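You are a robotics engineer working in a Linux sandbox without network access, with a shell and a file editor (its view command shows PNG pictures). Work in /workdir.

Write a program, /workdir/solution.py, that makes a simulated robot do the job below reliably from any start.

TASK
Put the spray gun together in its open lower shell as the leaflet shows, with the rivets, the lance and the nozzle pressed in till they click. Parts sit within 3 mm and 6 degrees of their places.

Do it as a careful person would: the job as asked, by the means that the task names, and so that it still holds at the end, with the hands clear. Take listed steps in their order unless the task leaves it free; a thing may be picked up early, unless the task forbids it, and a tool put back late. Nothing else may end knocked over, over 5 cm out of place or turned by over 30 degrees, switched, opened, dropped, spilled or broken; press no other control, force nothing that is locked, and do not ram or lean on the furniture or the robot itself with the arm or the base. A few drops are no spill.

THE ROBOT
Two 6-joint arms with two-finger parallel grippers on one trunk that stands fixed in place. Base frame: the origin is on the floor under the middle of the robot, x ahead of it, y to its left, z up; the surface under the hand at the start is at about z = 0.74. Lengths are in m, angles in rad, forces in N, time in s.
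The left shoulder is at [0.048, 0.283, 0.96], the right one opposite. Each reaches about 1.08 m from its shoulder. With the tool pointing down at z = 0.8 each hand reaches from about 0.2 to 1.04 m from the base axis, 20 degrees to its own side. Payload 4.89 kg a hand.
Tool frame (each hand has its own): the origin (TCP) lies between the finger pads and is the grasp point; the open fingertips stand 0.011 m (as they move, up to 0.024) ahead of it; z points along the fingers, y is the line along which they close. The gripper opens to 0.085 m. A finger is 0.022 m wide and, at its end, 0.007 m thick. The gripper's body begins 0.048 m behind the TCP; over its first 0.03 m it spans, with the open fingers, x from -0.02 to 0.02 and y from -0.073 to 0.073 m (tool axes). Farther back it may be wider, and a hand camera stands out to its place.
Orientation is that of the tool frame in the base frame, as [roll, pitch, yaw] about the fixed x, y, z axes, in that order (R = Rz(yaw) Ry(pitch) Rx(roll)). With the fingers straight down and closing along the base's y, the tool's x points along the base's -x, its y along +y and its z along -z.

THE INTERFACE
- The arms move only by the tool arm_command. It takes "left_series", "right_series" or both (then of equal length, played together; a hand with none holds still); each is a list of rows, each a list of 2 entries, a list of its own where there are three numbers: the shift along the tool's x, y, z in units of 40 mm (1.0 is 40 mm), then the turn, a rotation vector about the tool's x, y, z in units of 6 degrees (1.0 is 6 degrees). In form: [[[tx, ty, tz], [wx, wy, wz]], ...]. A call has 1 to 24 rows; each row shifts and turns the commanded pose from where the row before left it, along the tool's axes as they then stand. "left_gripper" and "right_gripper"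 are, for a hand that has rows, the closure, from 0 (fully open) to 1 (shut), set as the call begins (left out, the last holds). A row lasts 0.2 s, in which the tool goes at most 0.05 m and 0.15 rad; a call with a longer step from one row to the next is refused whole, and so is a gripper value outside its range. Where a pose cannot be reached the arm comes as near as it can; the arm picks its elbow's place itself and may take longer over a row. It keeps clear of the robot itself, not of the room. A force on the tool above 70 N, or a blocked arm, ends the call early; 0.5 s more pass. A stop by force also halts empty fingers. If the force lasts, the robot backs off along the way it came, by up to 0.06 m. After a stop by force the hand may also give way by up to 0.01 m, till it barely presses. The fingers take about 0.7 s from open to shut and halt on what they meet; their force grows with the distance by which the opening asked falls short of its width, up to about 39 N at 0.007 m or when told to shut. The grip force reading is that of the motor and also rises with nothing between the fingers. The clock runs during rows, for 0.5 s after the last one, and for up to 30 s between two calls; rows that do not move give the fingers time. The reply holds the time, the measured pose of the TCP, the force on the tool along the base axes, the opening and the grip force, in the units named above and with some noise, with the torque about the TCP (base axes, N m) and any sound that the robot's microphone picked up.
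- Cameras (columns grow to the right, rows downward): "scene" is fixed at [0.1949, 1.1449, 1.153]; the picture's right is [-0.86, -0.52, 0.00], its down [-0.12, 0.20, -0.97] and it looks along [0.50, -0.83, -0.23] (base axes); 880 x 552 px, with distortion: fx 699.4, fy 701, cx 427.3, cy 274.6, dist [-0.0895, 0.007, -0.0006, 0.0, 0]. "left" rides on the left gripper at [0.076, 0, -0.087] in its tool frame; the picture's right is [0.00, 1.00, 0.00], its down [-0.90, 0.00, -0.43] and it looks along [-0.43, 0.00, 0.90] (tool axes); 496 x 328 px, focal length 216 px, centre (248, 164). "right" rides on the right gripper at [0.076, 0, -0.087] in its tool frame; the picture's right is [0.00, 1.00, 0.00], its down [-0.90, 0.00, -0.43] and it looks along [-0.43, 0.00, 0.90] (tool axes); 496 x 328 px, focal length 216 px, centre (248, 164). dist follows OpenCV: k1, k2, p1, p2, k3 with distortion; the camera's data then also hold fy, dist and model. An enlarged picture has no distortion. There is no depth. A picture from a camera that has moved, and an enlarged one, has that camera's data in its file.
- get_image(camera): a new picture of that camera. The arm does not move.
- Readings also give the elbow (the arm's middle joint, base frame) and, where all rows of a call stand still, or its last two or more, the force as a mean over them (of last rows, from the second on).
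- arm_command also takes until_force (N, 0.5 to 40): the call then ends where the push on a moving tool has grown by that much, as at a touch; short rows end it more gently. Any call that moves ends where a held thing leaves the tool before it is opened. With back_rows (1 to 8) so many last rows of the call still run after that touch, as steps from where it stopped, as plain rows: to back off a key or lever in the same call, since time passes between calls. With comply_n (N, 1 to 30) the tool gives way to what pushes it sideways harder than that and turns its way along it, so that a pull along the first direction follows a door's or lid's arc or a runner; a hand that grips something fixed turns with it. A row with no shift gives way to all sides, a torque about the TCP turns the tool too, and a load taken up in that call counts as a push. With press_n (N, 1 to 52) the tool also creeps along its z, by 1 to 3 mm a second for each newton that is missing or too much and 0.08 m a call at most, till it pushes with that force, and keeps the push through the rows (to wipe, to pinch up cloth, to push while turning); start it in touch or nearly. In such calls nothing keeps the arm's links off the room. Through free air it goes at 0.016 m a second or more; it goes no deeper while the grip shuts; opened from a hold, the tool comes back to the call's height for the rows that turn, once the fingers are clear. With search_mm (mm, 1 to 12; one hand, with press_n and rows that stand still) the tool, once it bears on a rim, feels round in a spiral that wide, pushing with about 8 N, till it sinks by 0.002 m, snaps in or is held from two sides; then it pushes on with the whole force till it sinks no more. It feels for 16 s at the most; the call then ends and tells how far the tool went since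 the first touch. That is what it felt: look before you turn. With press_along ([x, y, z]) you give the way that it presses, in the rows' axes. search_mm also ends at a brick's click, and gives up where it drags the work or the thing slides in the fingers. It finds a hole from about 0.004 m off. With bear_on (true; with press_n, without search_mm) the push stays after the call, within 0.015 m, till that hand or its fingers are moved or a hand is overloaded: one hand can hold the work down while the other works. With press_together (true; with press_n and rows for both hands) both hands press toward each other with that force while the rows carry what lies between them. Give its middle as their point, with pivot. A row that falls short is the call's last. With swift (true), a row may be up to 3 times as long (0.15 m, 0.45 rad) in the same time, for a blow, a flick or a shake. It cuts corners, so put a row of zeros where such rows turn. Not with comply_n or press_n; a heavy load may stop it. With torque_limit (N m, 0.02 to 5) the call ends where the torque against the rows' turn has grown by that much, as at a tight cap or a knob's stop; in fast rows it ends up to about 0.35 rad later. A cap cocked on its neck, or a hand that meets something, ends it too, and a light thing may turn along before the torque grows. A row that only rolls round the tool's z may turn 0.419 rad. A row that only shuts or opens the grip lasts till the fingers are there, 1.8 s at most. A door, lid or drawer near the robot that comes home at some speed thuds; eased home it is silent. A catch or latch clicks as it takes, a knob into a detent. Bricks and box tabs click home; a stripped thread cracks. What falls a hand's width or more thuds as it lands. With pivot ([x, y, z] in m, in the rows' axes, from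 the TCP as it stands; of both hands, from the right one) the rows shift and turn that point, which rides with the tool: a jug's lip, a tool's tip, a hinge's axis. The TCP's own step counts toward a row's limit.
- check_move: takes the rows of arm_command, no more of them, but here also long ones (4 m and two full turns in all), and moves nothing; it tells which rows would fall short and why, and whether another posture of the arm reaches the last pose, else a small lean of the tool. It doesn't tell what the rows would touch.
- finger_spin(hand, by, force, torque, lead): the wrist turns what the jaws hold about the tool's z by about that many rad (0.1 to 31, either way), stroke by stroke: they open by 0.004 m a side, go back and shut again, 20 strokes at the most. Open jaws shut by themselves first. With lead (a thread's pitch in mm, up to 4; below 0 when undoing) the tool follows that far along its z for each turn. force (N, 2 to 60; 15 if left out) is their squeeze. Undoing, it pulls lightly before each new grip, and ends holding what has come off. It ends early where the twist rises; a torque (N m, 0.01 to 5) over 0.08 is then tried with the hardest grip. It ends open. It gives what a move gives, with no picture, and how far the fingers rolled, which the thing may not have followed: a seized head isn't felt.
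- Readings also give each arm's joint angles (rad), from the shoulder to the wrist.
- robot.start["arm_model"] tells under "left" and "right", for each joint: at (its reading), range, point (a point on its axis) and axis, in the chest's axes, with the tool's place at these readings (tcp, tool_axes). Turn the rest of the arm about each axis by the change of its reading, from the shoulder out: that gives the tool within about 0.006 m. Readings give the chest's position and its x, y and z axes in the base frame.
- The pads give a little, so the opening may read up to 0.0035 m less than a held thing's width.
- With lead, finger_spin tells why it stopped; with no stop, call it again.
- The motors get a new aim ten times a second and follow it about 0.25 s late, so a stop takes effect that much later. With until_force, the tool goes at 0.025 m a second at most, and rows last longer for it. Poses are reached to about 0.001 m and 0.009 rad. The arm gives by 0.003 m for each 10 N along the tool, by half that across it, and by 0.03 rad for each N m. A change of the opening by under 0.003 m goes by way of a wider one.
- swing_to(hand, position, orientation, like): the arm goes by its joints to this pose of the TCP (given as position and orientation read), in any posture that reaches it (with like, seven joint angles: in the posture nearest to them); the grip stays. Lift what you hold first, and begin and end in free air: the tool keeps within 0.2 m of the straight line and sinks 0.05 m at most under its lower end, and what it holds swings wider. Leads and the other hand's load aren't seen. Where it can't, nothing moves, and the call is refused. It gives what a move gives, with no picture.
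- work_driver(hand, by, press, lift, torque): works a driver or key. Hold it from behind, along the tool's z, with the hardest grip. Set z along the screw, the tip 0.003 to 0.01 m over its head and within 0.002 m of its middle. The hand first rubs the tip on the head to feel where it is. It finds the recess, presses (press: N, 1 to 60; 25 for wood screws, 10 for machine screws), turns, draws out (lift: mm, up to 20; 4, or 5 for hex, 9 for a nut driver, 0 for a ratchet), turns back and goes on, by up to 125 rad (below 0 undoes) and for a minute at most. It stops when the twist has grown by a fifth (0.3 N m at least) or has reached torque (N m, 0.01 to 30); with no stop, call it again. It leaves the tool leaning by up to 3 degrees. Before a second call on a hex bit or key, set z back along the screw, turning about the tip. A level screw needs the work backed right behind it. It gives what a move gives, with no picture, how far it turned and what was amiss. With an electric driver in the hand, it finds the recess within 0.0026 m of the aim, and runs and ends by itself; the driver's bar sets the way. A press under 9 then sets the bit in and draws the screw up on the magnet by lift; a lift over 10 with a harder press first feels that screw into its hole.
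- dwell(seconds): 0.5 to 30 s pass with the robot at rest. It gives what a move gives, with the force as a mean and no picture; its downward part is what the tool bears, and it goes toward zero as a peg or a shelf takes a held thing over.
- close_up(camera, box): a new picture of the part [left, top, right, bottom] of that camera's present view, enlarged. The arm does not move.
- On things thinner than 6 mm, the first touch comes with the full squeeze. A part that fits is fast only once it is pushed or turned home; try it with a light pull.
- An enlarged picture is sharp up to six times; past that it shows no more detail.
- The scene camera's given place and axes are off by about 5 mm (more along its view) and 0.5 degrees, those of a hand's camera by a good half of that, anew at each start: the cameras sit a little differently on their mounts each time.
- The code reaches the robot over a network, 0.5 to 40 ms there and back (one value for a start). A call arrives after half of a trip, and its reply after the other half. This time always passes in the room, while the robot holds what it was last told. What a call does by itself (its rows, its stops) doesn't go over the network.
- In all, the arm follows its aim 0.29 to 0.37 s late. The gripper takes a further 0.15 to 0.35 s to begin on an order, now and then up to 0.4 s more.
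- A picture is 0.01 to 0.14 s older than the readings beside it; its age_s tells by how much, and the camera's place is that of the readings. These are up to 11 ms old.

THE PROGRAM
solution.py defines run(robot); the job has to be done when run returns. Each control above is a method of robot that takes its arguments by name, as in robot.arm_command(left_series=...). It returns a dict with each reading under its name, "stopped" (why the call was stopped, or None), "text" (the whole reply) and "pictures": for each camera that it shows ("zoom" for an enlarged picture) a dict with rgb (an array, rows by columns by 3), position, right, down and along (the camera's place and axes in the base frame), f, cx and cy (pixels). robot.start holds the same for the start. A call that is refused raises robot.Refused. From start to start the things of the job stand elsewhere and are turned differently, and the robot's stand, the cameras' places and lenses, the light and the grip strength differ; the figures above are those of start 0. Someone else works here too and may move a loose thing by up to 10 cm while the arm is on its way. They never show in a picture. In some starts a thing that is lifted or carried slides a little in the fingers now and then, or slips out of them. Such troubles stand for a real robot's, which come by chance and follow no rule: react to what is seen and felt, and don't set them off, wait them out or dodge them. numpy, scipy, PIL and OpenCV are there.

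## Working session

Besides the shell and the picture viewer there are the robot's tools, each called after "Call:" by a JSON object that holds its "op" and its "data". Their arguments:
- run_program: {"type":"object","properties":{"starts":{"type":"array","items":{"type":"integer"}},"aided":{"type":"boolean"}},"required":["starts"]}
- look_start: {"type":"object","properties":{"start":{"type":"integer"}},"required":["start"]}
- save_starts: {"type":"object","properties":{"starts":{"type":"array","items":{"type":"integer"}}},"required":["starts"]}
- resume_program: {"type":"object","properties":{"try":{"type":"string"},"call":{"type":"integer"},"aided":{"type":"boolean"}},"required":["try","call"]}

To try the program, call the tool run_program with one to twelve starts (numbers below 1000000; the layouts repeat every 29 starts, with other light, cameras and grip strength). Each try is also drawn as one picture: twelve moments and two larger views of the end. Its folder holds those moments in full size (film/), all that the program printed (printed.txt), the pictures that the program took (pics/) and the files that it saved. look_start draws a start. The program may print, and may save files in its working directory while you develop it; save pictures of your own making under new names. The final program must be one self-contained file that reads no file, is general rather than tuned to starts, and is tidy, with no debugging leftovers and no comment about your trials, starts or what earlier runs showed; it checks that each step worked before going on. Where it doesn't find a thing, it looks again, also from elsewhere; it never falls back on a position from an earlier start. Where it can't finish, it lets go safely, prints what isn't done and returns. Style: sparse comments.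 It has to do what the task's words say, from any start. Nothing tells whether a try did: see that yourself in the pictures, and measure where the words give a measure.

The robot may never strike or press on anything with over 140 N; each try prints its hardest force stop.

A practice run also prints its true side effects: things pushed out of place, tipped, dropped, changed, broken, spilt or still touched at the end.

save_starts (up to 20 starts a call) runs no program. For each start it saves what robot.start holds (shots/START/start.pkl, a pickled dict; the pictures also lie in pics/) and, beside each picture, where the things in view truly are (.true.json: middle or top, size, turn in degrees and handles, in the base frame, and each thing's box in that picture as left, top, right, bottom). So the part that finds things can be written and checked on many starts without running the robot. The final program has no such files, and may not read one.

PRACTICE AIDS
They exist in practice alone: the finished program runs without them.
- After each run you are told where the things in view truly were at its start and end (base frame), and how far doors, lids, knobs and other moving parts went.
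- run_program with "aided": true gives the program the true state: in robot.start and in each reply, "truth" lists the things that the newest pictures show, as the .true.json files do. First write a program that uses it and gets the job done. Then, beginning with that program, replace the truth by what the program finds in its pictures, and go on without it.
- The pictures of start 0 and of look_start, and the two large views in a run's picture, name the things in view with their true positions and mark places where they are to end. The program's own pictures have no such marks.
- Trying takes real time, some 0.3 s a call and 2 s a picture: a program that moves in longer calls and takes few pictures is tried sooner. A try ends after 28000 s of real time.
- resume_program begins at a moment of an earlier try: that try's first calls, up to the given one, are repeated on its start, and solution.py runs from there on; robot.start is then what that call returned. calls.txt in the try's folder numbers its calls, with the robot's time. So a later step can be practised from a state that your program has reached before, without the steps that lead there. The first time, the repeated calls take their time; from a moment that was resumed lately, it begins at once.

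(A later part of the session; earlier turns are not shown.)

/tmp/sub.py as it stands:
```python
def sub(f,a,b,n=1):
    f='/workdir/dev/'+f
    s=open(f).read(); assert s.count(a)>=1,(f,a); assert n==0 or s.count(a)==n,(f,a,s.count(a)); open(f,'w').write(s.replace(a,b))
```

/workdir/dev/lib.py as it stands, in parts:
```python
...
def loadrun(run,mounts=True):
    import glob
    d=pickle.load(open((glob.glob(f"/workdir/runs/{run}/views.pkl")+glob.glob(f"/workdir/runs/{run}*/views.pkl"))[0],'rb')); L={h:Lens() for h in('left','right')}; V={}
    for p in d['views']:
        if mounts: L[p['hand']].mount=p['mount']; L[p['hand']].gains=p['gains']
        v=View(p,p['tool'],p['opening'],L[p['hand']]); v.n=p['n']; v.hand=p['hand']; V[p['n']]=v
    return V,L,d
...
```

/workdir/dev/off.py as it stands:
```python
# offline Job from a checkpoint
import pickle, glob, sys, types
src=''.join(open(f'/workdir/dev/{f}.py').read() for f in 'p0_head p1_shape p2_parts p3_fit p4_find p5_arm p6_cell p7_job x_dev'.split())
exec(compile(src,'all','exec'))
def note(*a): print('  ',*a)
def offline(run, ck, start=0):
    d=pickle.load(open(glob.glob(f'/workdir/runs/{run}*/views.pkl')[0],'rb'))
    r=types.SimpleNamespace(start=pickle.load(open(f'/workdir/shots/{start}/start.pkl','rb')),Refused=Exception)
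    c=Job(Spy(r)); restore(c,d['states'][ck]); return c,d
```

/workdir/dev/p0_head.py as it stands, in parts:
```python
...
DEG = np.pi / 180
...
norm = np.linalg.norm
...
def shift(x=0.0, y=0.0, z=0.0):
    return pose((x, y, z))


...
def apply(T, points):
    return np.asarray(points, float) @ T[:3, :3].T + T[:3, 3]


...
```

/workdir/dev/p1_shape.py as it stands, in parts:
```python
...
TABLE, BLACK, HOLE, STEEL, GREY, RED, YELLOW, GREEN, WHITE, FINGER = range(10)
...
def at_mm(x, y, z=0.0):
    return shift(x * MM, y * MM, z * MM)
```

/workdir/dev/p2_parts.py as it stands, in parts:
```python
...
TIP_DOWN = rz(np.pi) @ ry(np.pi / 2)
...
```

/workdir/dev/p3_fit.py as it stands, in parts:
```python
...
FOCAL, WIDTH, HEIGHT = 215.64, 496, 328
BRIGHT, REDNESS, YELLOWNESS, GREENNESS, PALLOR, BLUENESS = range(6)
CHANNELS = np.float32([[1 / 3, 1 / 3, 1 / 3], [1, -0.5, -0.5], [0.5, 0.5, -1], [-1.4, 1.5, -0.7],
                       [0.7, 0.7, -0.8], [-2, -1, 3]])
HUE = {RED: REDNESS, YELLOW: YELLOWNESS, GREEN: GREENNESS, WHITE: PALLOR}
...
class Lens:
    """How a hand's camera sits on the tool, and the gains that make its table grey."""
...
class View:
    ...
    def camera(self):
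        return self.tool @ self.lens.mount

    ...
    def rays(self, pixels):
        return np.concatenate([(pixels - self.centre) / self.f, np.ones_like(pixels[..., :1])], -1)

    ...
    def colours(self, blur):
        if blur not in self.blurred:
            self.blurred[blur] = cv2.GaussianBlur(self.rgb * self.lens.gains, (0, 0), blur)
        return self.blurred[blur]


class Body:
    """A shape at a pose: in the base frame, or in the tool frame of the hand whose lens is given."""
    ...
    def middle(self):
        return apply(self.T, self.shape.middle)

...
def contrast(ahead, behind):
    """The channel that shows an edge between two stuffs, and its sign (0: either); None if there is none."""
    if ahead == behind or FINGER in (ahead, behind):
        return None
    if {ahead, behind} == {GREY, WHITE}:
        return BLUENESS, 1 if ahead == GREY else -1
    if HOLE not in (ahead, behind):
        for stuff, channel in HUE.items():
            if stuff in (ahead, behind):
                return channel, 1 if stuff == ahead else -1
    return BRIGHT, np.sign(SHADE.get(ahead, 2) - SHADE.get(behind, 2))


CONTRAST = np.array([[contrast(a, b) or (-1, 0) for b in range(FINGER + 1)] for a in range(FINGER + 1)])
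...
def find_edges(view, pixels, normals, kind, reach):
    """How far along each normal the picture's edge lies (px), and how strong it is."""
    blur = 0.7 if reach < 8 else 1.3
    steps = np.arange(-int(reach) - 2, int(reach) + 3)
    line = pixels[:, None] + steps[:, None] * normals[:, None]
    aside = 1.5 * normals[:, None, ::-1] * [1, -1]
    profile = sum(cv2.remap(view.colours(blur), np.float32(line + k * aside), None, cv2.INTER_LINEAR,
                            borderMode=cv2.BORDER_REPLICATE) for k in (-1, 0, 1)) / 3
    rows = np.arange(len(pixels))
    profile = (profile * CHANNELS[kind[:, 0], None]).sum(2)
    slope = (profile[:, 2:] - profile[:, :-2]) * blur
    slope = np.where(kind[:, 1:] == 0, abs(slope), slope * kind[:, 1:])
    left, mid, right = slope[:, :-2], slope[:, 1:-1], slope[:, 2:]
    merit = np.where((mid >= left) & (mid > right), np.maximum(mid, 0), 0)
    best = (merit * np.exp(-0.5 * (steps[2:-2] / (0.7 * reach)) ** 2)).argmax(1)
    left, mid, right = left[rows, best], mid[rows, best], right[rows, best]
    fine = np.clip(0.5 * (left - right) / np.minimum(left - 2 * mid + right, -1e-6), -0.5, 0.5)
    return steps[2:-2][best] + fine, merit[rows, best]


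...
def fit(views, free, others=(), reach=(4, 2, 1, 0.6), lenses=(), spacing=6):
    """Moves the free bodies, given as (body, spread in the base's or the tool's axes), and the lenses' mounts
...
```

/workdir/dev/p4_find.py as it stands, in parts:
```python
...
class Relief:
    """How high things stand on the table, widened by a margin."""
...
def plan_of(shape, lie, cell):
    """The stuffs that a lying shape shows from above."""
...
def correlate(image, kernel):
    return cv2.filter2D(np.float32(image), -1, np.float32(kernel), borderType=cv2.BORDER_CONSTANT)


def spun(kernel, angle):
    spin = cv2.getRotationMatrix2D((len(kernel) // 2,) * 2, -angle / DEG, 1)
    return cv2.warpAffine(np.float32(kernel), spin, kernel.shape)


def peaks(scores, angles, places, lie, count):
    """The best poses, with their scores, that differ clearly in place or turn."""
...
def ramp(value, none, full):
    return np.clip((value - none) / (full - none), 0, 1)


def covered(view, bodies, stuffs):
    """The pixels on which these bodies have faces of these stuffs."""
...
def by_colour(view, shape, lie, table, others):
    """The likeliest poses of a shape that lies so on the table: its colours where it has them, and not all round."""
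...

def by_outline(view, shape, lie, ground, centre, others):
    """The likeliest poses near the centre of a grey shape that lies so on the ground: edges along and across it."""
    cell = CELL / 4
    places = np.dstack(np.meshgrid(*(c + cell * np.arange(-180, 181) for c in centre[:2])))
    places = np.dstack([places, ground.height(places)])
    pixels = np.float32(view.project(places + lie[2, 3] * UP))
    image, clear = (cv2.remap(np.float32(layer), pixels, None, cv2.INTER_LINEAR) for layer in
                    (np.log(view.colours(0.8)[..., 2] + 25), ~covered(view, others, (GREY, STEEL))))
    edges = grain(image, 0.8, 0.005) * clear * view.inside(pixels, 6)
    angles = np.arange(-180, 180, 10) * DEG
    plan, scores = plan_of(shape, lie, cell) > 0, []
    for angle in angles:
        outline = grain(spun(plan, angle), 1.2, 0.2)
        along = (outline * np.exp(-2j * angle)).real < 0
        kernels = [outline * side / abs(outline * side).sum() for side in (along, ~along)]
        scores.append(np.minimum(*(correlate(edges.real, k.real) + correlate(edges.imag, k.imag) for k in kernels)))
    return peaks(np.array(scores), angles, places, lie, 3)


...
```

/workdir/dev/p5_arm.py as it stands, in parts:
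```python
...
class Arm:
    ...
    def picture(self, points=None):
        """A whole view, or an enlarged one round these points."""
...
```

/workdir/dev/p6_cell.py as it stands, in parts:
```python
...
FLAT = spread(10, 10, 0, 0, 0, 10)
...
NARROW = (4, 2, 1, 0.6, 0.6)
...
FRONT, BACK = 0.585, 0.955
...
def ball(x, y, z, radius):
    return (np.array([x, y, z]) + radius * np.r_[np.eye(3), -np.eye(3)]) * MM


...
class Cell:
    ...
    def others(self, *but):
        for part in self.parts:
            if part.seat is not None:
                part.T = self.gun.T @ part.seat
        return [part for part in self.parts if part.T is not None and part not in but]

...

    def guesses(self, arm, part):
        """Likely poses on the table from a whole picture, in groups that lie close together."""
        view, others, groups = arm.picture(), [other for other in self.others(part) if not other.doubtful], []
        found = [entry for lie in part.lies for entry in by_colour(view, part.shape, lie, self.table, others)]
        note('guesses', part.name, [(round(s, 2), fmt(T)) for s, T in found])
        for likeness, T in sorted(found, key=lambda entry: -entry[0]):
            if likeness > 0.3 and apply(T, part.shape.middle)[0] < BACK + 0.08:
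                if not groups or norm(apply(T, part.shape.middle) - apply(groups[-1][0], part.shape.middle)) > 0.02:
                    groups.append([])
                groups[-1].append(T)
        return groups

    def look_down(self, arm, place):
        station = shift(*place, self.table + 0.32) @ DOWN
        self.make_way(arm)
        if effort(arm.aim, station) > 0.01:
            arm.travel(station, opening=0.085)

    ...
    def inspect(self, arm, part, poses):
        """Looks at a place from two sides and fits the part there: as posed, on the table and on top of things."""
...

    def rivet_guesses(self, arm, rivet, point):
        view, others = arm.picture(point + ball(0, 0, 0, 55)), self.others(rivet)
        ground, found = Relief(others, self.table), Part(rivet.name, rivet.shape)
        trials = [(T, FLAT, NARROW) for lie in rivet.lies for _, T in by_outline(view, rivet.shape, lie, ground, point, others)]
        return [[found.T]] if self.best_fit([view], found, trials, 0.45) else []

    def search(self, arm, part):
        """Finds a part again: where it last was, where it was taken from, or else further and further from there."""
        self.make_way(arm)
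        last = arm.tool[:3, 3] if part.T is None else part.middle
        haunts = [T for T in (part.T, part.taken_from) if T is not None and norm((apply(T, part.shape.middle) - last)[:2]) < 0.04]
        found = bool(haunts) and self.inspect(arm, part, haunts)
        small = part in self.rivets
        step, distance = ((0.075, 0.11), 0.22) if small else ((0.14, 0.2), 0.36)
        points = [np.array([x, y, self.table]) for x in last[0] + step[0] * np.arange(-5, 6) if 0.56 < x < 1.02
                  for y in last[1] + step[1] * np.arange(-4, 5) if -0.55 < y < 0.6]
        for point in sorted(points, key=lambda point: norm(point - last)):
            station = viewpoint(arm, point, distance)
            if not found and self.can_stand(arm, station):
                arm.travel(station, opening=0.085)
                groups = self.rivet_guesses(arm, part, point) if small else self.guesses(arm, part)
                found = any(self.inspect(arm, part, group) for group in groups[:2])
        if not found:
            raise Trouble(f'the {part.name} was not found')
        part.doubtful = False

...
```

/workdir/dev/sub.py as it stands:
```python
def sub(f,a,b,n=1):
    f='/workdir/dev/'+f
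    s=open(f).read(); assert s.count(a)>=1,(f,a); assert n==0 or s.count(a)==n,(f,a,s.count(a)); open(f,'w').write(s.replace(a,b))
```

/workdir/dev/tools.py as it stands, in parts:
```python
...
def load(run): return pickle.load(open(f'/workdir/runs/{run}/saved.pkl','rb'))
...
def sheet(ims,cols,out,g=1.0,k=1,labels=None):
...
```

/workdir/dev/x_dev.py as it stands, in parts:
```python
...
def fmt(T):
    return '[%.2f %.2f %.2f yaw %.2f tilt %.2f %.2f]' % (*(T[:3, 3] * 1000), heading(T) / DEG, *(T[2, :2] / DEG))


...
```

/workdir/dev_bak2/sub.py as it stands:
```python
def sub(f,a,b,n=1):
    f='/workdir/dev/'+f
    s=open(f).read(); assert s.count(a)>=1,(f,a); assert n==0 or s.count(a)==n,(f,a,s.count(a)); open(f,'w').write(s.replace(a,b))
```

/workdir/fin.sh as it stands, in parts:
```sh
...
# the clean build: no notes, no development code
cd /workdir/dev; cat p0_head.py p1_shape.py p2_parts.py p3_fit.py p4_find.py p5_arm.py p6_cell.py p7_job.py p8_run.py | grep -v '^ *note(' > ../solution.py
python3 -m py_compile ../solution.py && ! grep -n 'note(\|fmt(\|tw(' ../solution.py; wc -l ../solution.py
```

View /workdir/pics/s1.png

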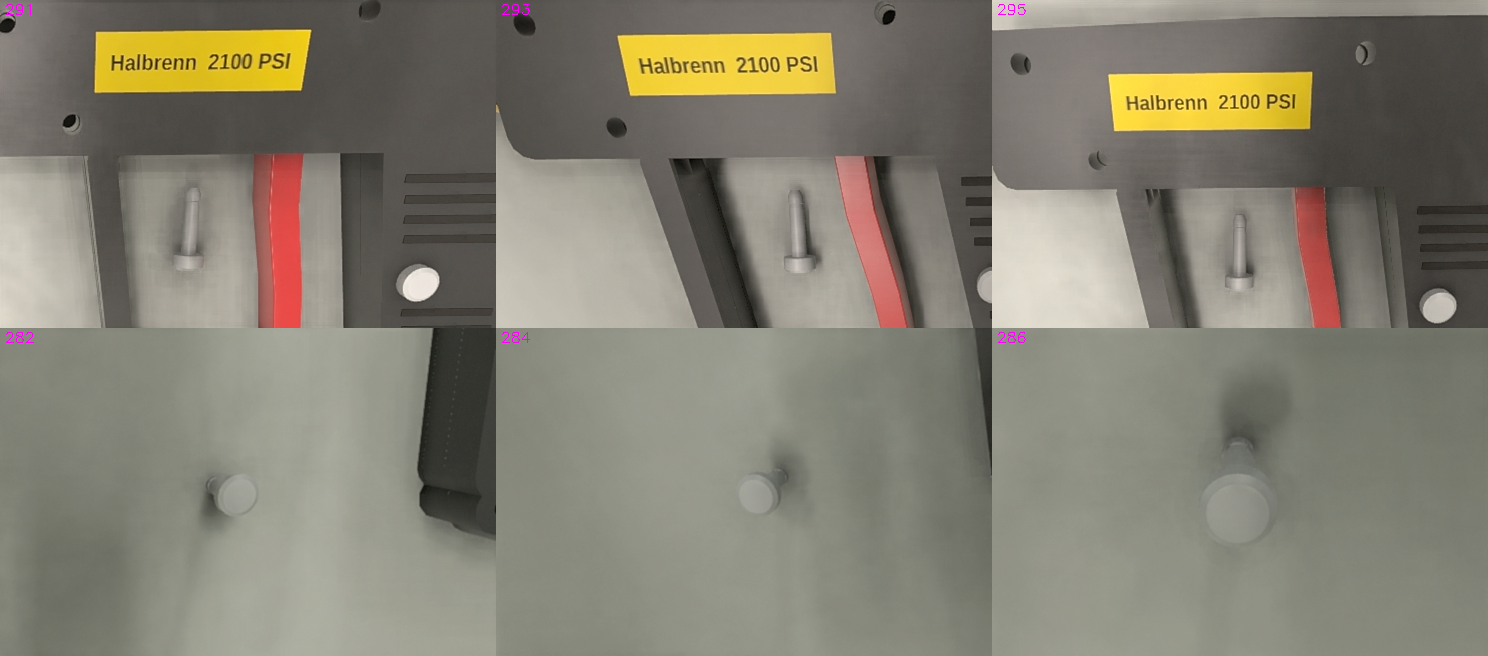

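```bash
cd /workdir && python3 - <<'EOF'
exec(open('/workdir/dev/lib.py').read())
V,L,d=loadrun('039_start25'); W,L2,d2=loadrun('039_start21')
ims=[]
for v in [V[291],V[293],V[295],W[282],W[284],W[286]]:
    c=v.colours(1.0); lg=np.log(c+10)
    b=lg[...,2]-0.5*(lg[...,0]+lg[...,1])
    b=b-np.median(b)
    ims.append(np.dstack([np.uint8(np.clip(128+b*1200,0,255))]*3))
    print(np.round(v.lens.gains,3), np.percentile(b,[5,25,75,95,99]).round(3))
tl.sheet(ims,3,'s1.png',1.0,0.8,list(range(6)))
EOF
ls runs | head -30 | tr '\n' ' '; head -30 dev/e11.py
```

```text
[0.951 0.984 1.072] [-1.898 -0.011  0.007  0.018  0.028]
[0.951 0.984 1.072] [-1.413 -0.009  0.006  0.015  0.022]
[0.951 0.984 1.072] [-1.352 -0.019  0.008  0.019  0.025]
[0.971 0.956 1.083] [-0.02  -0.007  0.006  0.014  0.023]
[0.971 0.956 1.083] [-0.009 -0.004  0.004  0.014  0.022]
[0.971 0.956 1.083] [-0.01  -0.004  0.004  0.01   0.038]
002_start1 004_start1 005_start1 006_start0 007_start0 008_start0 009_start0 010_start0 011_start1 011_start10 011_start14 011_start16 011_start18 011_start2 011_start22 011_start23 011_start27 011_start3 011_start7 011_start9 012_start0 013_start0 014_start0 015_start0 016_start0 017_start0 018_start0 019_start0 020_start0 021_start1 

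def inhand(c, arm, part, held, tag):
    r = c.latest = c.robot.dwell(seconds=1.5)
    part.T, part.pivot = arm.tool @ held, inv(held)
    views = [arm.picture()] + c.close_ups(arm, part)
    s, = fit(views, [(part, spread(5, 5, 5, 10, 10, 5))], c.others(part), (15,) + WIDE)
    part.pivot = np.eye(4)
    R = part.T[:3, :3].T
    print(tag, 'score %.2f' % s, 'tilt', np.round(part.T[2, :2] / DEG, 1), 'F', r['left_ft_force'][2], 'M', np.round(R @ r['left_moment'], 2), 'w %.1f g %.0f' % (arm.opening * 1000, r['left_gripper_force']))


def run(robot):
    c = Job(Spy(robot))
    c.survey()
    checkpoint(c, 'survey')
    arm, part = c.left, c.pipe
    tests = [('barrel58 r8', 10, hold((-58, 0, 0), 0, 6, 10, roll=8)), ('block v', 23, hold((3, 0, 1), 0, 0, 23)),
             ('block p+25', 23, leaning_holds((19, 0, 1), 0, 23, (25,))[0]), ('barrel16', 10, hold((-16, 0, 0), 0, 7, 10)),
             ('barrel58', 10, hold((-58, 0, 0), 0, 7, 10)), ('block v', 23, hold((3, 0, 1), 0, 0, 23))]
    for tag, width, grasp in tests:
        try:
            part.width = width * MM
            held = c.take(arm, part, [grasp], part.T)
            home, T0 = arm.aim, part.T
            print(tag, 'tool z', np.round((inv(T0) @ home)[:3, 2], 2))
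            arm.move(above(home, 0.035), step=0.005)
            inhand(c, arm, part, held, '  lifted')
            arm.move(shift(0, 0.03) @ above(home, 0.05), above(home, 0.035), shift(0, 0.03) @ above(home, 0.05), above(home, 0.035), step=0.015)
            inhand(c, arm, part, held, '  moved ')
```

View /workdir/pics/s1.png

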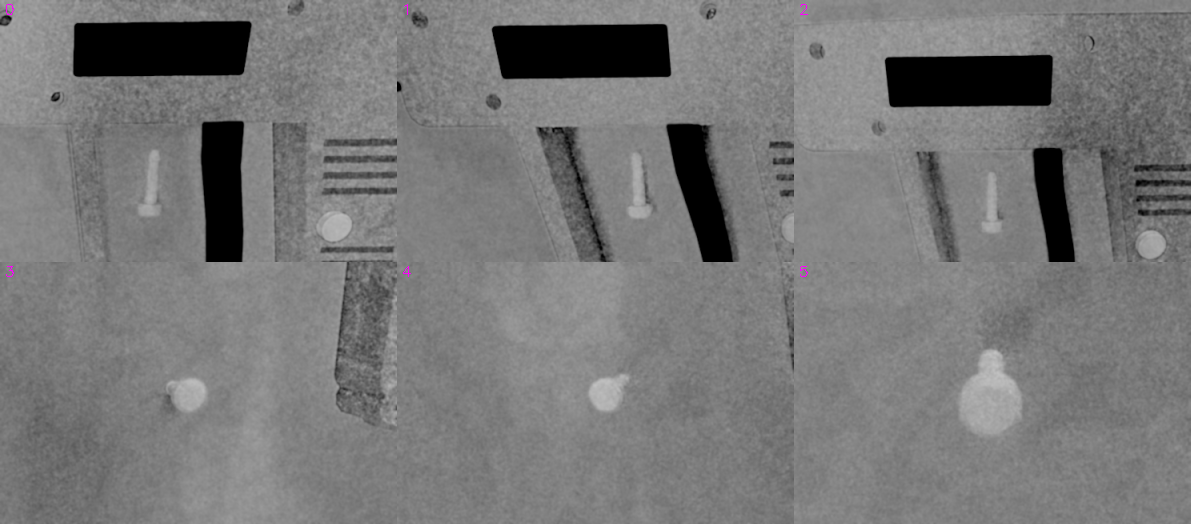

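```bash
cd /workdir && ls runs/039_start25/pics | tail -4 && cat > /tmp/t2.py <<'EOF'
exec(open('/workdir/dev/lib.py').read())
from PIL import Image
def blue(view):
    r,g,b=view.colours(1.0).transpose(2,0,1)
    tint=np.uint8(np.clip(128+8*(b-(r+g)/2),0,255))
    ground=np.maximum(cv2.medianBlur(tint,int(0.25*view.f)|1),np.median(tint)-12)
    return (tint-np.float32(ground))/8
ims=[]
for s in (20,21,22,23,24,25):
    V,L,d=loadrun('039_start%d'%s)
    log=open('runs/039_start%d/log.txt'%s).read().split('\n')
    i=[k for k,l in enumerate(log) if 'rivet 2 slipped' in l][0]
    n=int(log[i+1].split()[-1]); ns=[k for k in sorted(V) if k>n][:1]
    for k in ns: ims+= [V[k].rgb, np.dstack([np.uint8(np.clip(blue(V[k])*40,0,255))]*3)]
for f in sorted(glob.glob('runs/039_start25/pics/*t.png'))[-2:]:
    p=json.load(open(f[:-4]+'.json')); p['rgb']=np.array(Image.open(f).convert('RGB')); h='left' if 'left' in f else 'right'
    v=View(p,np.eye(4),0.085,L[h]); ims+=[v.rgb,np.dstack([np.uint8(np.clip(blue(v)*40,0,255))]*3)]
tl.sheet(ims,4,'s1.png',1.0,0.75,list(range(len(ims))))
EOF
python3 /tmp/t2.py
```

```text
430_left.json
430_left.png
433_right.json
433_right.png
```

View /workdir/pics/s1.png

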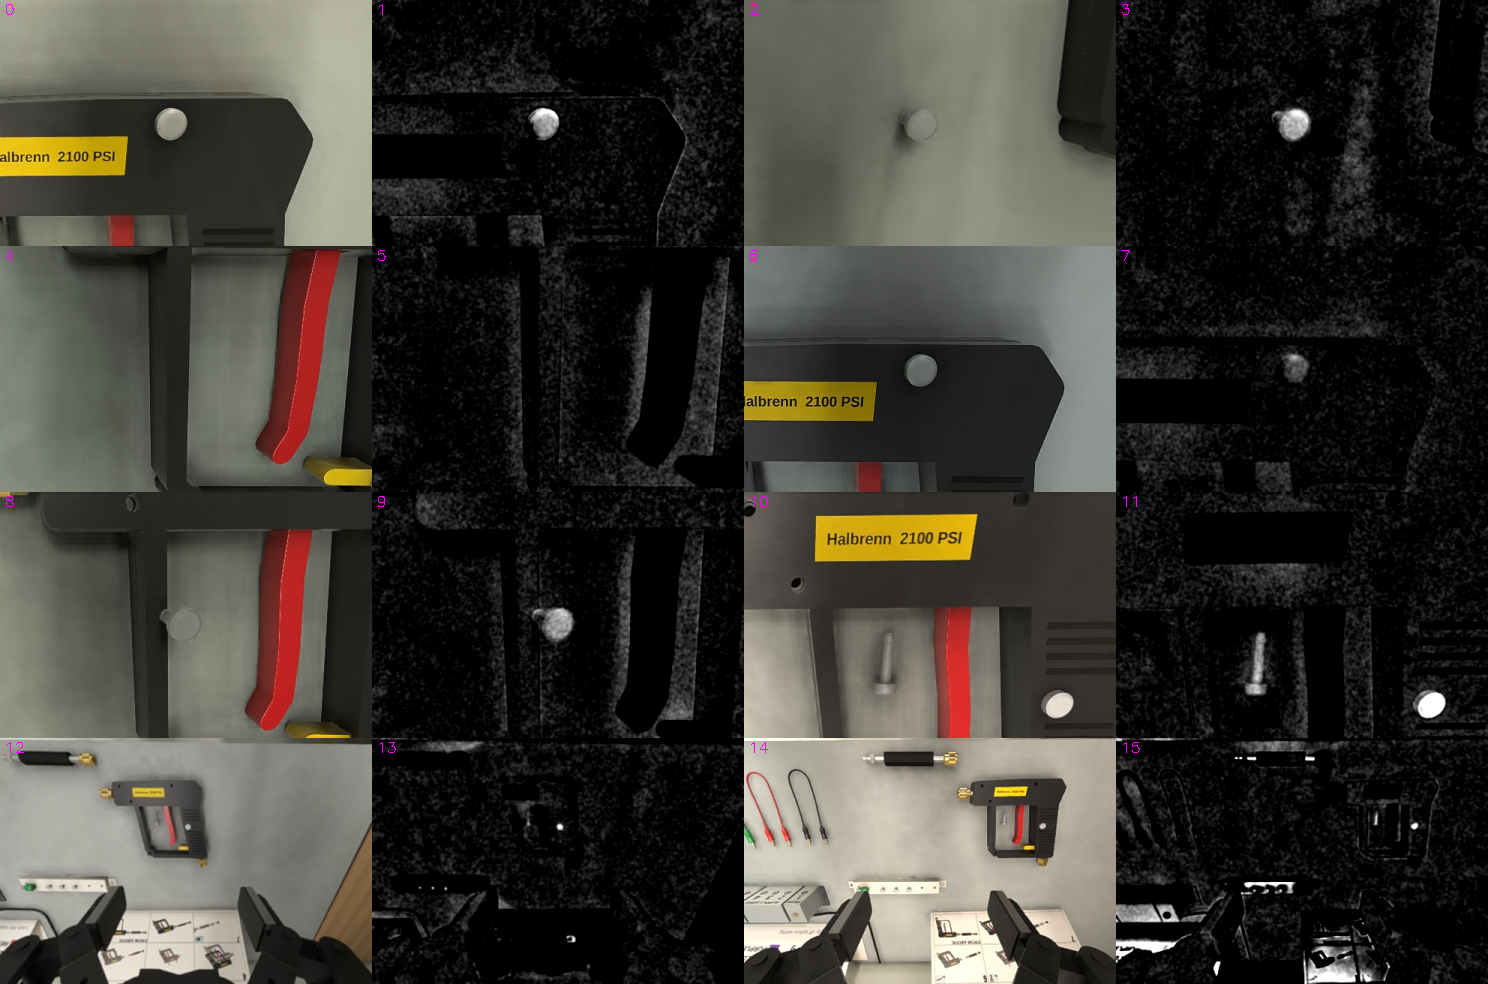

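```bash
cd /workdir && cat > /tmp/e.py <<'EOF'
exec(open('/tmp/sub.py').read())
sub('p4_find.py','''def by_outline(view, shape, lie, ground, centre, others):
    """The likeliest poses near the centre of a grey shape that lies so on the ground: edges along and across it."""
''','''def bluish(view):
    """How much bluer than its surroundings each pixel is, as a rivet is."""
    r, g, b = view.colours(1.0).transpose(2, 0, 1)
    tint = np.uint8(np.clip(128 + 8 * (b - (r + g) / 2), 0, 255))
    return ramp(tint - np.maximum(cv2.medianBlur(tint, int(view.f / 4) | 1), np.median(tint) - 12), 0, 36)


def by_outline(view, shape, lie, ground, centre, others):
    """The likeliest poses near the centre of a rivet that lies so on the ground: its tint, and edges along and across."""
''')
sub('p4_find.py','''    image, clear = (cv2.remap(np.float32(layer), pixels, None, cv2.INTER_LINEAR) for layer in
                    (np.log(view.colours(0.8)[..., 2] + 25), ~covered(view, others, (GREY, STEEL))))
''','''    image, tint, clear = (cv2.remap(np.float32(layer), pixels, None, cv2.INTER_LINEAR) for layer in
                          (np.log(view.colours(0.8)[..., 2] + 25), bluish(view), ~covered(view, others, (GREY, STEEL))))
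''')
sub('p4_find.py','''    plan, scores = plan_of(shape, lie, cell) > 0, []
''','''    plan, scores = plan_of(shape, lie, cell) > 0, []
    ring = (cv2.distanceTransform(np.uint8(~plan), cv2.DIST_L2, 3) < 8) & ~plan
''')
sub('p4_find.py','''        scores.append(np.minimum(*(correlate(edges.real, k.real) + correlate(edges.imag, k.imag) for k in kernels)))
''','''        scores.append(np.minimum(*(correlate(edges.real, k.real) + correlate(edges.imag, k.imag) for k in kernels))
                      + correlate(tint * clear, spun(plan / plan.sum() - ring / ring.sum(), angle)))
''')
EOF
python3 /tmp/e.py; cat > /tmp/t3.py <<'EOF'
exec(open('/workdir/dev/off.py').read())
from itertools import product
def views_of(d):
    L={h:Lens() for h in('left','right')}; V={}
    for p in d['views']:
        L[p['hand']].mount=p['mount']; L[p['hand']].gains=p['gains']
        V[p['n']]=View(p,p['tool'],p['opening'],L[p['hand']])
    return V
C0=CONTRAST.copy()
for s in (21,22,24,25):
    run='039_start%d'%s
    log=open('runs/%s/log.txt'%run).read().split('\n')
    i=[k for k,l in enumerate(log) if 'rivet 2 slipped' in l][0]
    ck=log[i+1].split()[-2]; n=int(ck[1:])
    c,d=offline(run,ck,s); V=views_of(d); r=c.rivets[1]; others=c.others(r); ground=Relief(others,c.table)
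    tr=[t[2] for t in d['truth'] if t[0]>n and t[0]<n+12 and t[1]=='push rivet' and t[2][0]<0.9 and norm(np.array(t[2][:2])-r.middle[:2])<0.05]
    print(run,tr[:1])
    for k in [k for k in sorted(V) if k>n][:3]:
        v=V[k]; ray=v.camera[:3,:3]@v.rays(np.array([248.,164.])); p=v.camera[:3,3]+ray*(c.table-v.camera[2,3])/ray[2]
        found=sorted([e for lie in r.lies for e in by_outline(v,r.shape,lie,ground,p,others)],key=lambda e:-e[0])
        out=[]
        for sc,T in found[:3]:
            fs=[]
            for mode in (0,1):
                CONTRAST[:]=C0
                if mode: CONTRAST[GREY,TABLE]=BLUENESS,1; CONTRAST[TABLE,GREY]=BLUENESS,-1
                b=Body(r.shape,T); fs.append(fit([v],[(b,FLAT)],others,NARROW)[0])
            out.append('%.2f %s t%d fit %.2f/%.2f'%(sc,np.round(apply(T,r.shape.middle)*1000).astype(int),T[2,0]/DEG,*fs))
        print('  ',k,' | '.join(out))
EOF
python3 /tmp/t3.py
```

```text
039_start21 [[0.82, -0.071, 0.756]]
   282 1.55 [822 -63 756] t57 fit 0.48/0.19 | 1.55 [822 -63 756] t57 fit 0.42/0.19 | 1.55 [822 -63 756] t57 fit 0.42/0.23
   284 1.58 [826 -79 756] t57 fit 0.28/0.41 | 1.58 [826 -79 756] t57 fit 0.29/0.39 | 1.58 [826 -79 756] t57 fit 0.26/0.39
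   286 1.36 [829 -71 756] t57 fit 0.31/0.11 | 1.36 [829 -71 756] t57 fit 0.30/0.13 | 1.36 [829 -71 756] t57 fit 0.30/0.11
039_start22 []
   297 0.49 [728   8 746] t-8 fit 0.16/0.06 | 0.48 [786  91 746] t-8 fit 0.33/0.30 | 0.48 [799  77 746] t-8 fit 0.21/0.11
   299 0.84 [ 763 -108  746] t-8 fit 0.40/0.15 | 0.71 [ 764 -101  757] t57 fit 0.25/0.00 | 0.71 [ 764 -101  757] t57 fit 0.25/0.00
   301 0.91 [759 -90 757] t-57 fit 0.26/0.13 | 0.91 [759 -90 757] t-57 fit 0.24/0.13 | 0.91 [759 -90 757] t-57 fit 0.33/0.13
039_start24 [[0.744, -0.002, 0.788]]
   290 1.23 [749  11 756] t-57 fit 0.31/0.26 | 1.23 [749  11 756] t-57 fit 0.52/0.22 | 1.23 [749  11 756] t-57 fit 0.31/0.23
   292 1.44 [753 -21 756] t57 fit 0.33/0.16 | 1.44 [753 -21 756] t57 fit 0.41/0.23 | 1.44 [753 -21 756] t57 fit 0.41/0.09
   294 1.22 [753  -2 788] t57 fit 0.37/0.26 | 1.22 [753  -2 788] t57 fit 0.41/0.28 | 1.22 [753  -2 788] t57 fit 0.43/0.35
039_start25 [[0.742, 0.029, 0.745]]
   291 0.94 [742  28 745] t-8 fit 0.44/0.24 | 0.63 [745  24 756] t-57 fit 0.25/0.11 | 0.63 [745  24 756] t-57 fit 0.25/0.07
   293 1.08 [743  29 745] t-8 fit 0.56/0.40 | 0.68 [747  35 756] t-57 fit 0.36/0.14 | 0.68 [747  35 756] t-57 fit 0.31/0.19
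   295 0.74 [743  28 745] t-8 fit 0.57/0.22 | 0.66 [736  29 745] t-8 fit 0.35/0.08 | 0.64 [745  30 756] t-57 fit 0.40/0.12
```

```bash
cd /workdir && cat > /tmp/e.py <<'EOF'
exec(open('/tmp/sub.py').read())
sub('p3_fit.py','''PALLOR, BLUENESS = range(6)''','''PALLOR, BLUENESS, TINT = range(7)''')
sub('p3_fit.py','''[-2, -1, 3]])''','''[-2, -1, 3], [-1.5, -1.5, 3]])''')
sub('p3_fit.py','''    if {ahead, behind} == {GREY, WHITE}:
        return BLUENESS, 1 if ahead == GREY else -1
''','''    for ground, channel in ((WHITE, BLUENESS), (TABLE, TINT)):
        if {ahead, behind} == {GREY, ground}:
            return channel, 1 if ahead == GREY else -1
''')
sub('p3_fit.py','''    profile = (profile * CHANNELS[kind[:, 0], None]).sum(2)
    slope = (profile[:, 2:] - profile[:, :-2]) * blur
    slope = np.where(kind[:, 1:] == 0, abs(slope), slope * kind[:, 1:])
''','''    change = (profile[:, 2:] - profile[:, :-2]) * blur
    slope = (change * CHANNELS[kind[:, 0], None]).sum(2)
    slope = np.where(kind[:, 1:] == 0, abs(slope), slope * kind[:, 1:]) + (kind[:, :1] == TINT) * abs(change.mean(2))
''')
EOF
python3 /tmp/e.py; cat > /tmp/t4.py <<'EOF'
exec(open('/tmp/t3.py').read().split('C0=')[0])
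C0=CONTRAST.copy()
for s,T0,ns in ((21,shift(.820,-.0707,.766)@TIP_DOWN,(282,284,286)),(25,None,(291,293,295)),(22,None,None)):
    run='039_start%d'%s
    log=open('runs/%s/log.txt'%run).read().split('\n')
    i=[k for k,l in enumerate(log) if 'rivet 2 slipped' in l][0]
    ck=log[i+1].split()[-2]; n=int(ck[1:])
    c,d=offline(run,ck,s); V=views_of(d); r=c.rivets[1]; others=c.others(r); ground=Relief(others,c.table)
    if s==22: print('\n'.join(l[:150] for l in log[i:i+40] if not l.startswith('#'))); continue
    if T0 is None: T0=max([e for e in by_outline(V[293],r.shape,r.lies[0],ground,np.array([.742,.029,.74]),others)],key=lambda e:e[0])[1]
    for k in ns:
      for gain in (0,1,1.5,2):
        CHANNELS[TINT]=np.array([-1.5,-1.5,3])*gain; out=[]
        for dx,dy in ((0,0),(1.5,-1),(-1,2),(0,18),(16,-14)):
            b=Body(r.shape,at_mm(dx,dy)@T0); sc=fit([V[k]],[(b,FLAT)],others,NARROW)[0]
            out.append('%.2f %s'%(sc,np.round((b.middle-apply(T0,r.shape.middle))[:2]*1000,1)))
        print(s,k,gain,' | '.join(out))
EOF
python3 /tmp/t4.py
```

```text
21 282 0 0.59 [-0.5  0.2] | 0.59 [-0.4  0.2] | 0.59 [-0.5  0.2] | 0.03 [ 0.1 17.5] | 0.00 [ 14.1 -12.9]
21 282 1 0.75 [-0.5  0.2] | 0.75 [-0.5  0.2] | 0.75 [-0.5  0.2] | 0.03 [ 0.5 17.3] | 0.00 [ 14.2 -14.3]
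21 282 1.5 0.69 [-0.5  0.2] | 0.75 [-0.5  0.2] | 0.75 [-0.5  0.2] | 0.03 [ 0.6 16.9] | 0.03 [ 14.2 -14.4]
21 282 2 0.69 [-0.5  0.2] | 0.72 [-0.5  0.2] | 0.72 [-0.5  0.2] | 0.06 [ 0.6 16.7] | 0.10 [ 14.2 -14.4]
21 284 0 0.53 [-0.5  0.4] | 0.50 [-0.4  0.3] | 0.53 [-0.5  0.4] | 0.00 [-0.1 17.8] | 0.03 [ 14.5 -13.5]
21 284 1 0.59 [-0.4  0.2] | 0.62 [-0.4  0.2] | 0.56 [-0.4  0.2] | 0.00 [ 0.6 17.2] | 0.00 [ 16.7 -14.5]
21 284 1.5 0.62 [-0.4  0.2] | 0.66 [-0.4  0.2] | 0.59 [-0.4  0.2] | 0.00 [ 0.6 17.2] | 0.00 [ 16.6 -15.1]
21 284 2 0.62 [-0.3  0.2] | 0.59 [-0.4  0.2] | 0.66 [-0.4  0.2] | 0.07 [ 0.6 17.1] | 0.03 [ 17.4 -15.3]
21 286 0 0.25 [-0.1 -0. ] | 0.23 [-0.2 -1.2] | 0.22 [0.3 0.5] | 0.00 [ 0.1 17.4] | 0.00 [ 16.  -12.7]
21 286 1 0.46 [-0.1 -0.1] | 0.50 [-0.1 -0.1] | 0.50 [-0.1 -0.1] | 0.00 [-0.8 17.7] | 0.00 [ 14.9 -13.3]
21 286 1.5 0.62 [-0.1 -0.1] | 0.64 [-0.1 -0.1] | 0.64 [-0.1 -0.1] | 0.00 [-0.9 17.7] | 0.00 [ 15.6 -14.4]
21 286 2 0.73 [-0.1 -0.1] | 0.73 [-0.1 -0.1] | 0.73 [-0.1 -0.1] | 0.00 [-0.9 17.7] | 0.02 [ 15.6 -14.5]
25 291 0 0.50 [-1.8 -0. ] | 0.39 [-0.7 -0.6] | 0.52 [-1.8  0. ] | 0.00 [-0.2 20.6] | 0.08 [ 16.1 -13.1]
25 291 1 0.57 [-1.9 -0.2] | 0.37 [-0.8 -0.6] | 0.50 [-1.9 -0. ] | 0.03 [-0.1 20.2] | 0.05 [ 16.8 -14.5]
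25 291 1.5 0.50 [-1.9 -0.2] | 0.34 [-0.8 -0.6] | 0.48 [-1.9 -0. ] | 0.08 [-0.6 20.2] | 0.10 [ 18. -13.]
25 291 2 0.50 [-1.9 -0.3] | 0.32 [-0.8 -0.6] | 0.43 [-1.9  0.2] | 0.16 [-1.8 20.1] | 0.13 [ 16.9 -14.2]
25 293 0 0.53 [-1.   0.5] | 0.51 [ 0.4 -0.5] | 0.54 [-1.   1.8] | 0.00 [ 0.2 18.5] | 0.10 [ 16.4 -16.2]
25 293 1 0.56 [-1.1 -0.5] | 0.56 [ 0.4 -0.5] | 0.41 [-1.   1.3] | 0.00 [ 0.1 17.9] | 0.10 [ 17.3 -14.8]
25 293 1.5 0.63 [-1.  -0.3] | 0.54 [ 0.4 -0.4] | 0.70 [-1.1  0.4] | 0.04 [ 0.4 18.1] | 0.15 [ 17.4 -14.9]
25 293 2 0.61 [-1.  -0.3] | 0.51 [ 0.3 -0.4] | 0.68 [-1.1  0.3] | 0.03 [ 0.3 17.8] | 0.15 [ 17.5 -14.8]
25 295 0 0.46 [0.5 0.4] | 0.50 [ 0.1 -0.7] | 0.55 [-1.3  0.6] | 0.05 [-0.9 16.5] | 0.00 [ 16.1 -13.5]
25 295 1 0.47 [ 0.1 -0.6] | 0.57 [-1.  -0.7] | 0.61 [-1.3  0.4] | 0.03 [-0.7 18. ] | 0.03 [ 13.4 -13.6]
25 295 1.5 0.49 [-0.2  0.4] | 0.68 [-1.4 -0.7] | 0.63 [-1.3  0.4] | 0.08 [-1. 18.] | 0.13 [ 16.3 -12. ]
25 295 2 0.54 [-0.3  0.3] | 0.59 [-1.4 -0.7] | 0.58 [-1.3  0.4] | 0.11 [-1.3 17.9] | 0.10 [ 16.3 -12. ]
   MISHAP the rivet 2 slipped
   CHECKPOINT m294 294
   fit rivet 2 [0.04, 0.06, 0.04, -0.05, 0.07, 0.27, 0.06, -0.01, 0.05, 0.05, 0.04, 0.04] [755.63 -5.68 766.76 yaw 152.40 tilt -57.30 -0.09] [45.59, -
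   fit rivet 2 [0.21, 0.31, 0.16, 0.28, 0.31, 0.28, 0.28, 0.24, 0.22] [758.70 -88.38 766.75 yaw -41.20 tilt -57.30 -0.00] False
   fit rivet 2 [0.41, 0.33, 0.21, 0.17, 0.21, 0.17, 0.15, 0.15, 0.11] [718.35 47.02 746.99 yaw -87.58 tilt -8.27 0.00] False
   fit rivet 2 [0.05, 0.04, 0.0, 0.07, 0.1, 0.1, 0.09, 0.1, 0.1] [805.45 62.35 766.75 yaw -140.64 tilt -57.30 -0.00] False
   fit rivet 2 [0.31, 0.57, 0.15, 0.15, 0.18, 0.14, 0.12, 0.17, 0.17] [764.52 -101.61 746.99 yaw -85.08 tilt -8.27 0.00] False
   fit rivet 2 [0.53, 0.37, 0.5, 0.46] [764.18 -101.52 746.99 yaw -81.55 tilt -8.27 0.00] [65.19, 89.53, -10.11, -79.16, -59.46, 68.76]
   choose rivet 2 [99.   99.   99.   99.    0.82  0.    0.  ]
   fit rivet 2 [0.51, 0.51] [763.63 -99.73 746.99 yaw -82.71 tilt -8.27 0.00] [-1.83, -0.28, -0.27, 0.17, -0.0, -1.14]
   off [0.64, 0.57, 1.12, 0.05, 0.12, -0.14]
   carry rivet 2 [32, 32, 22, 21, 25, 27, 37, 37, 37, 35, 34, 32, 30, 28, 25, 22, 19, 16, 12]
   sight rivet 2 [0.93 0.97] in hand [0.41, 0.03, -0.28, -0.12, 2.1, 0.06] host [0.36, 0.65, -0.0, 0.0, 0.0, 0.06]
   carry rivet 2 [9, 9]
   sight rivet 2 [0.88 0.96] in hand [0.07, -0.0, -0.09, -0.04, 0.1, 0.04] host [-0.24, -0.01, -0.0, -0.0, 0.0, 0.01]
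   in rivet 2 4.5 [-4.52, 0.18, 1.39, -0.31, -0.09, 0.16]
   seated rivet 2 [0.92 0.91] [0.0, 0.15, 1.25, -0.1, -0.01, 0.0]
```

```bash
cd /workdir && cat > /tmp/e.py <<'EOF'
exec(open('/tmp/sub.py').read())
sub('p3_fit.py','''[-1.5, -1.5, 3]])''','''[-2.2, -2.2, 4.4]])''')
sub('p4_find.py','''    return peaks(np.array(scores), angles, places, lie, 3)''','''    return peaks(np.array(scores), angles, places, lie, 1 if abs(lie[2, 0]) > 0.9 else 3)''')
s=open('/workdir/dev/p6_cell.py').read()
a=s.index("    def guesses(self"); b=s.index("    def look_down")
s=s[:a]+'''    def guesses(self, arm, part, point=None):
        """Likely poses on the table, in groups that lie close together. A rivet is sought only round the point."""
        others, groups = [other for other in self.others(part) if not other.doubtful], []
        if part in self.rivets:
            view, ground, needed = arm.picture(point + ball(0, 0, 0, 55)), Relief(others, self.table), 0.6
            found = [entry for lie in part.lies for entry in by_outline(view, part.shape, lie, ground, point, others)]
        else:
            view, needed = arm.picture(), 0.3
            found = [entry for lie in part.lies for entry in by_colour(view, part.shape, lie, self.table, others)]
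        note('guesses', part.name, [(round(s, 2), fmt(T)) for s, T in found])
        for likeness, T in sorted(found, key=lambda entry: -entry[0]):
            if likeness > needed and apply(T, part.shape.middle)[0] < BACK + 0.08:
                if not groups or norm(apply(T, part.shape.middle) - apply(groups[-1][0], part.shape.middle)) > 0.02:
                    groups.append([])
                groups[-1].append(T)
        return groups

'''+s[b:]
a=s.index("    def rivet_guesses"); b=s.index("    def search")
s=s[:a]+s[b:]
open('/workdir/dev/p6_cell.py','w').write(s)
sub('p6_cell.py','''        small = part in self.rivets
        step, distance = ((0.075, 0.11), 0.22) if small else ((0.14, 0.2), 0.36)
''','''        step, distance = ((0.075, 0.11), 0.22) if part in self.rivets else ((0.14, 0.2), 0.36)
''')
sub('p6_cell.py','''                groups = self.rivet_guesses(arm, part, point) if small else self.guesses(arm, part)
                found = any(self.inspect(arm, part, group) for group in groups[:2])
''','''                found = any(self.inspect(arm, part, group) for group in self.guesses(arm, part, point)[:2])
''')
EOF
python3 /tmp/e.py; grep -n "CHECKPOINT" runs/039_start25/log.txt | tail -3; python3 rs.py 039_start25:m288:7:10:rivet_3=0.6,rivet_4=0.5,rivet_5=0.8
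```

```text
178:   CHECKPOINT s5 195
255:   CHECKPOINT s6 277
272:   CHECKPOINT m288 288
resume 039_start25 288 435.6
```

```bash
cd /workdir && cat > /tmp/e.py <<'EOF'
exec(open('/tmp/sub.py').read())
sub('p4_find.py','''lie, 1 if abs(lie[2, 0]) > 0.9 else 3)''','''lie, min(len(angles), 3))''')
sub('p4_find.py','''    angles = np.arange(-180, 180, 10) * DEG
''','''    angles = np.arange(0, 360, 10 if abs(lie[2, 0]) < 0.9 else 360) * DEG
''')
EOF
python3 /tmp/e.py; python3 rs.py 039_start25:m288:7:10:rivet_3=0.6,rivet_4=0.5,rivet_5=0.8
```

```text
resume 039_start25 288 435.6
```

Call:
{"op": "resume_program", "data": {"try": "039_start25", "call": 288, "aided": true}}

```text
start 25: the program ran to its end; ended at 799 s after 213 calls; force stops 0; side effects: none; picture: runs/040_start25/film.png
truly, at the start (base frame, m): lower gun shell middle [0.876, 0.041, 0.754], turned -96.0 degrees; gun valve pipe middle [0.833, 0.34, 0.751], turned 100.0 degrees; gun trigger middle [0.763, 0.315, 0.75], turned -77.0 degrees; trigger lock middle [0.647, 0.298, 0.75], turned -135.0 degrees; top gun shell middle [0.769, -0.276, 0.748], turned -88.0 degrees; push rivet middle [0.93, -0.137, 0.76], turned 180.0 degrees; push rivet middle [0.93, -0.173, 0.76], turned 180.0 degrees; push rivet middle [0.93, -0.209, 0.76], turned 180.0 degrees; push rivet middle [0.93, -0.245, 0.76], turned 180.0 degrees; push rivet middle [0.93, -0.281, 0.76], turned 180.0 degrees; short lance middle [0.722, 0.084, 0.751], turned 11.0 degrees; lance nozzle middle [0.93, -0.338, 0.773], turned -167.0 degrees; black lead middle [0.693, -0.436, 0.743]; black plug middle [0.78, -0.415, 0.746], turned -90.0 degrees; black plug middle [0.78, -0.457, 0.746], turned -90.0 degrees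; red lead middle [0.697, -0.53, 0.743]
truly, at the end (base frame, m): lower gun shell middle [0.749, 0.05, 0.754], turned 91.0 degrees; gun valve pipe middle [0.772, 0.037, 0.756], turned -21.0 degrees; gun trigger middle [0.75, 0.061, 0.754], turned 94.0 degrees; trigger lock middle [0.811, 0.107, 0.755], turned 92.0 degrees; top gun shell middle [0.749, 0.05, 0.764], turned 91.0 degrees; push rivet middle [0.755, 0.106, 0.762], turned 177.0 degrees; push rivet middle [0.669, 0.069, 0.762], turned -159.0 degrees; push rivet middle [0.824, 0.013, 0.762], turned -71.0 degrees; push rivet middle [0.674, -0.042, 0.762], turned 107.0 degrees; push rivet middle [0.703, -0.021, 0.762], turned -166.0 degrees; short lance middle [0.62, -0.189, 0.751], turned 15.0 degrees; lance nozzle middle [0.93, -0.338, 0.773], turned -167.0 degrees; black lead middle [0.693, -0.436, 0.743]; black plug middle [0.78, -0.415, 0.746], turned -90.0 degrees; red lead middle [0.697, -0.53, 0.743]; black plug middle [0.78, -0.457, 0.746], turned -90.0 degrees
resumed; trying again
the rivet 3 slipped; trying again
the rivet 4 slipped; trying again
the rivet 5 slipped; trying again
done 782.5 493
```

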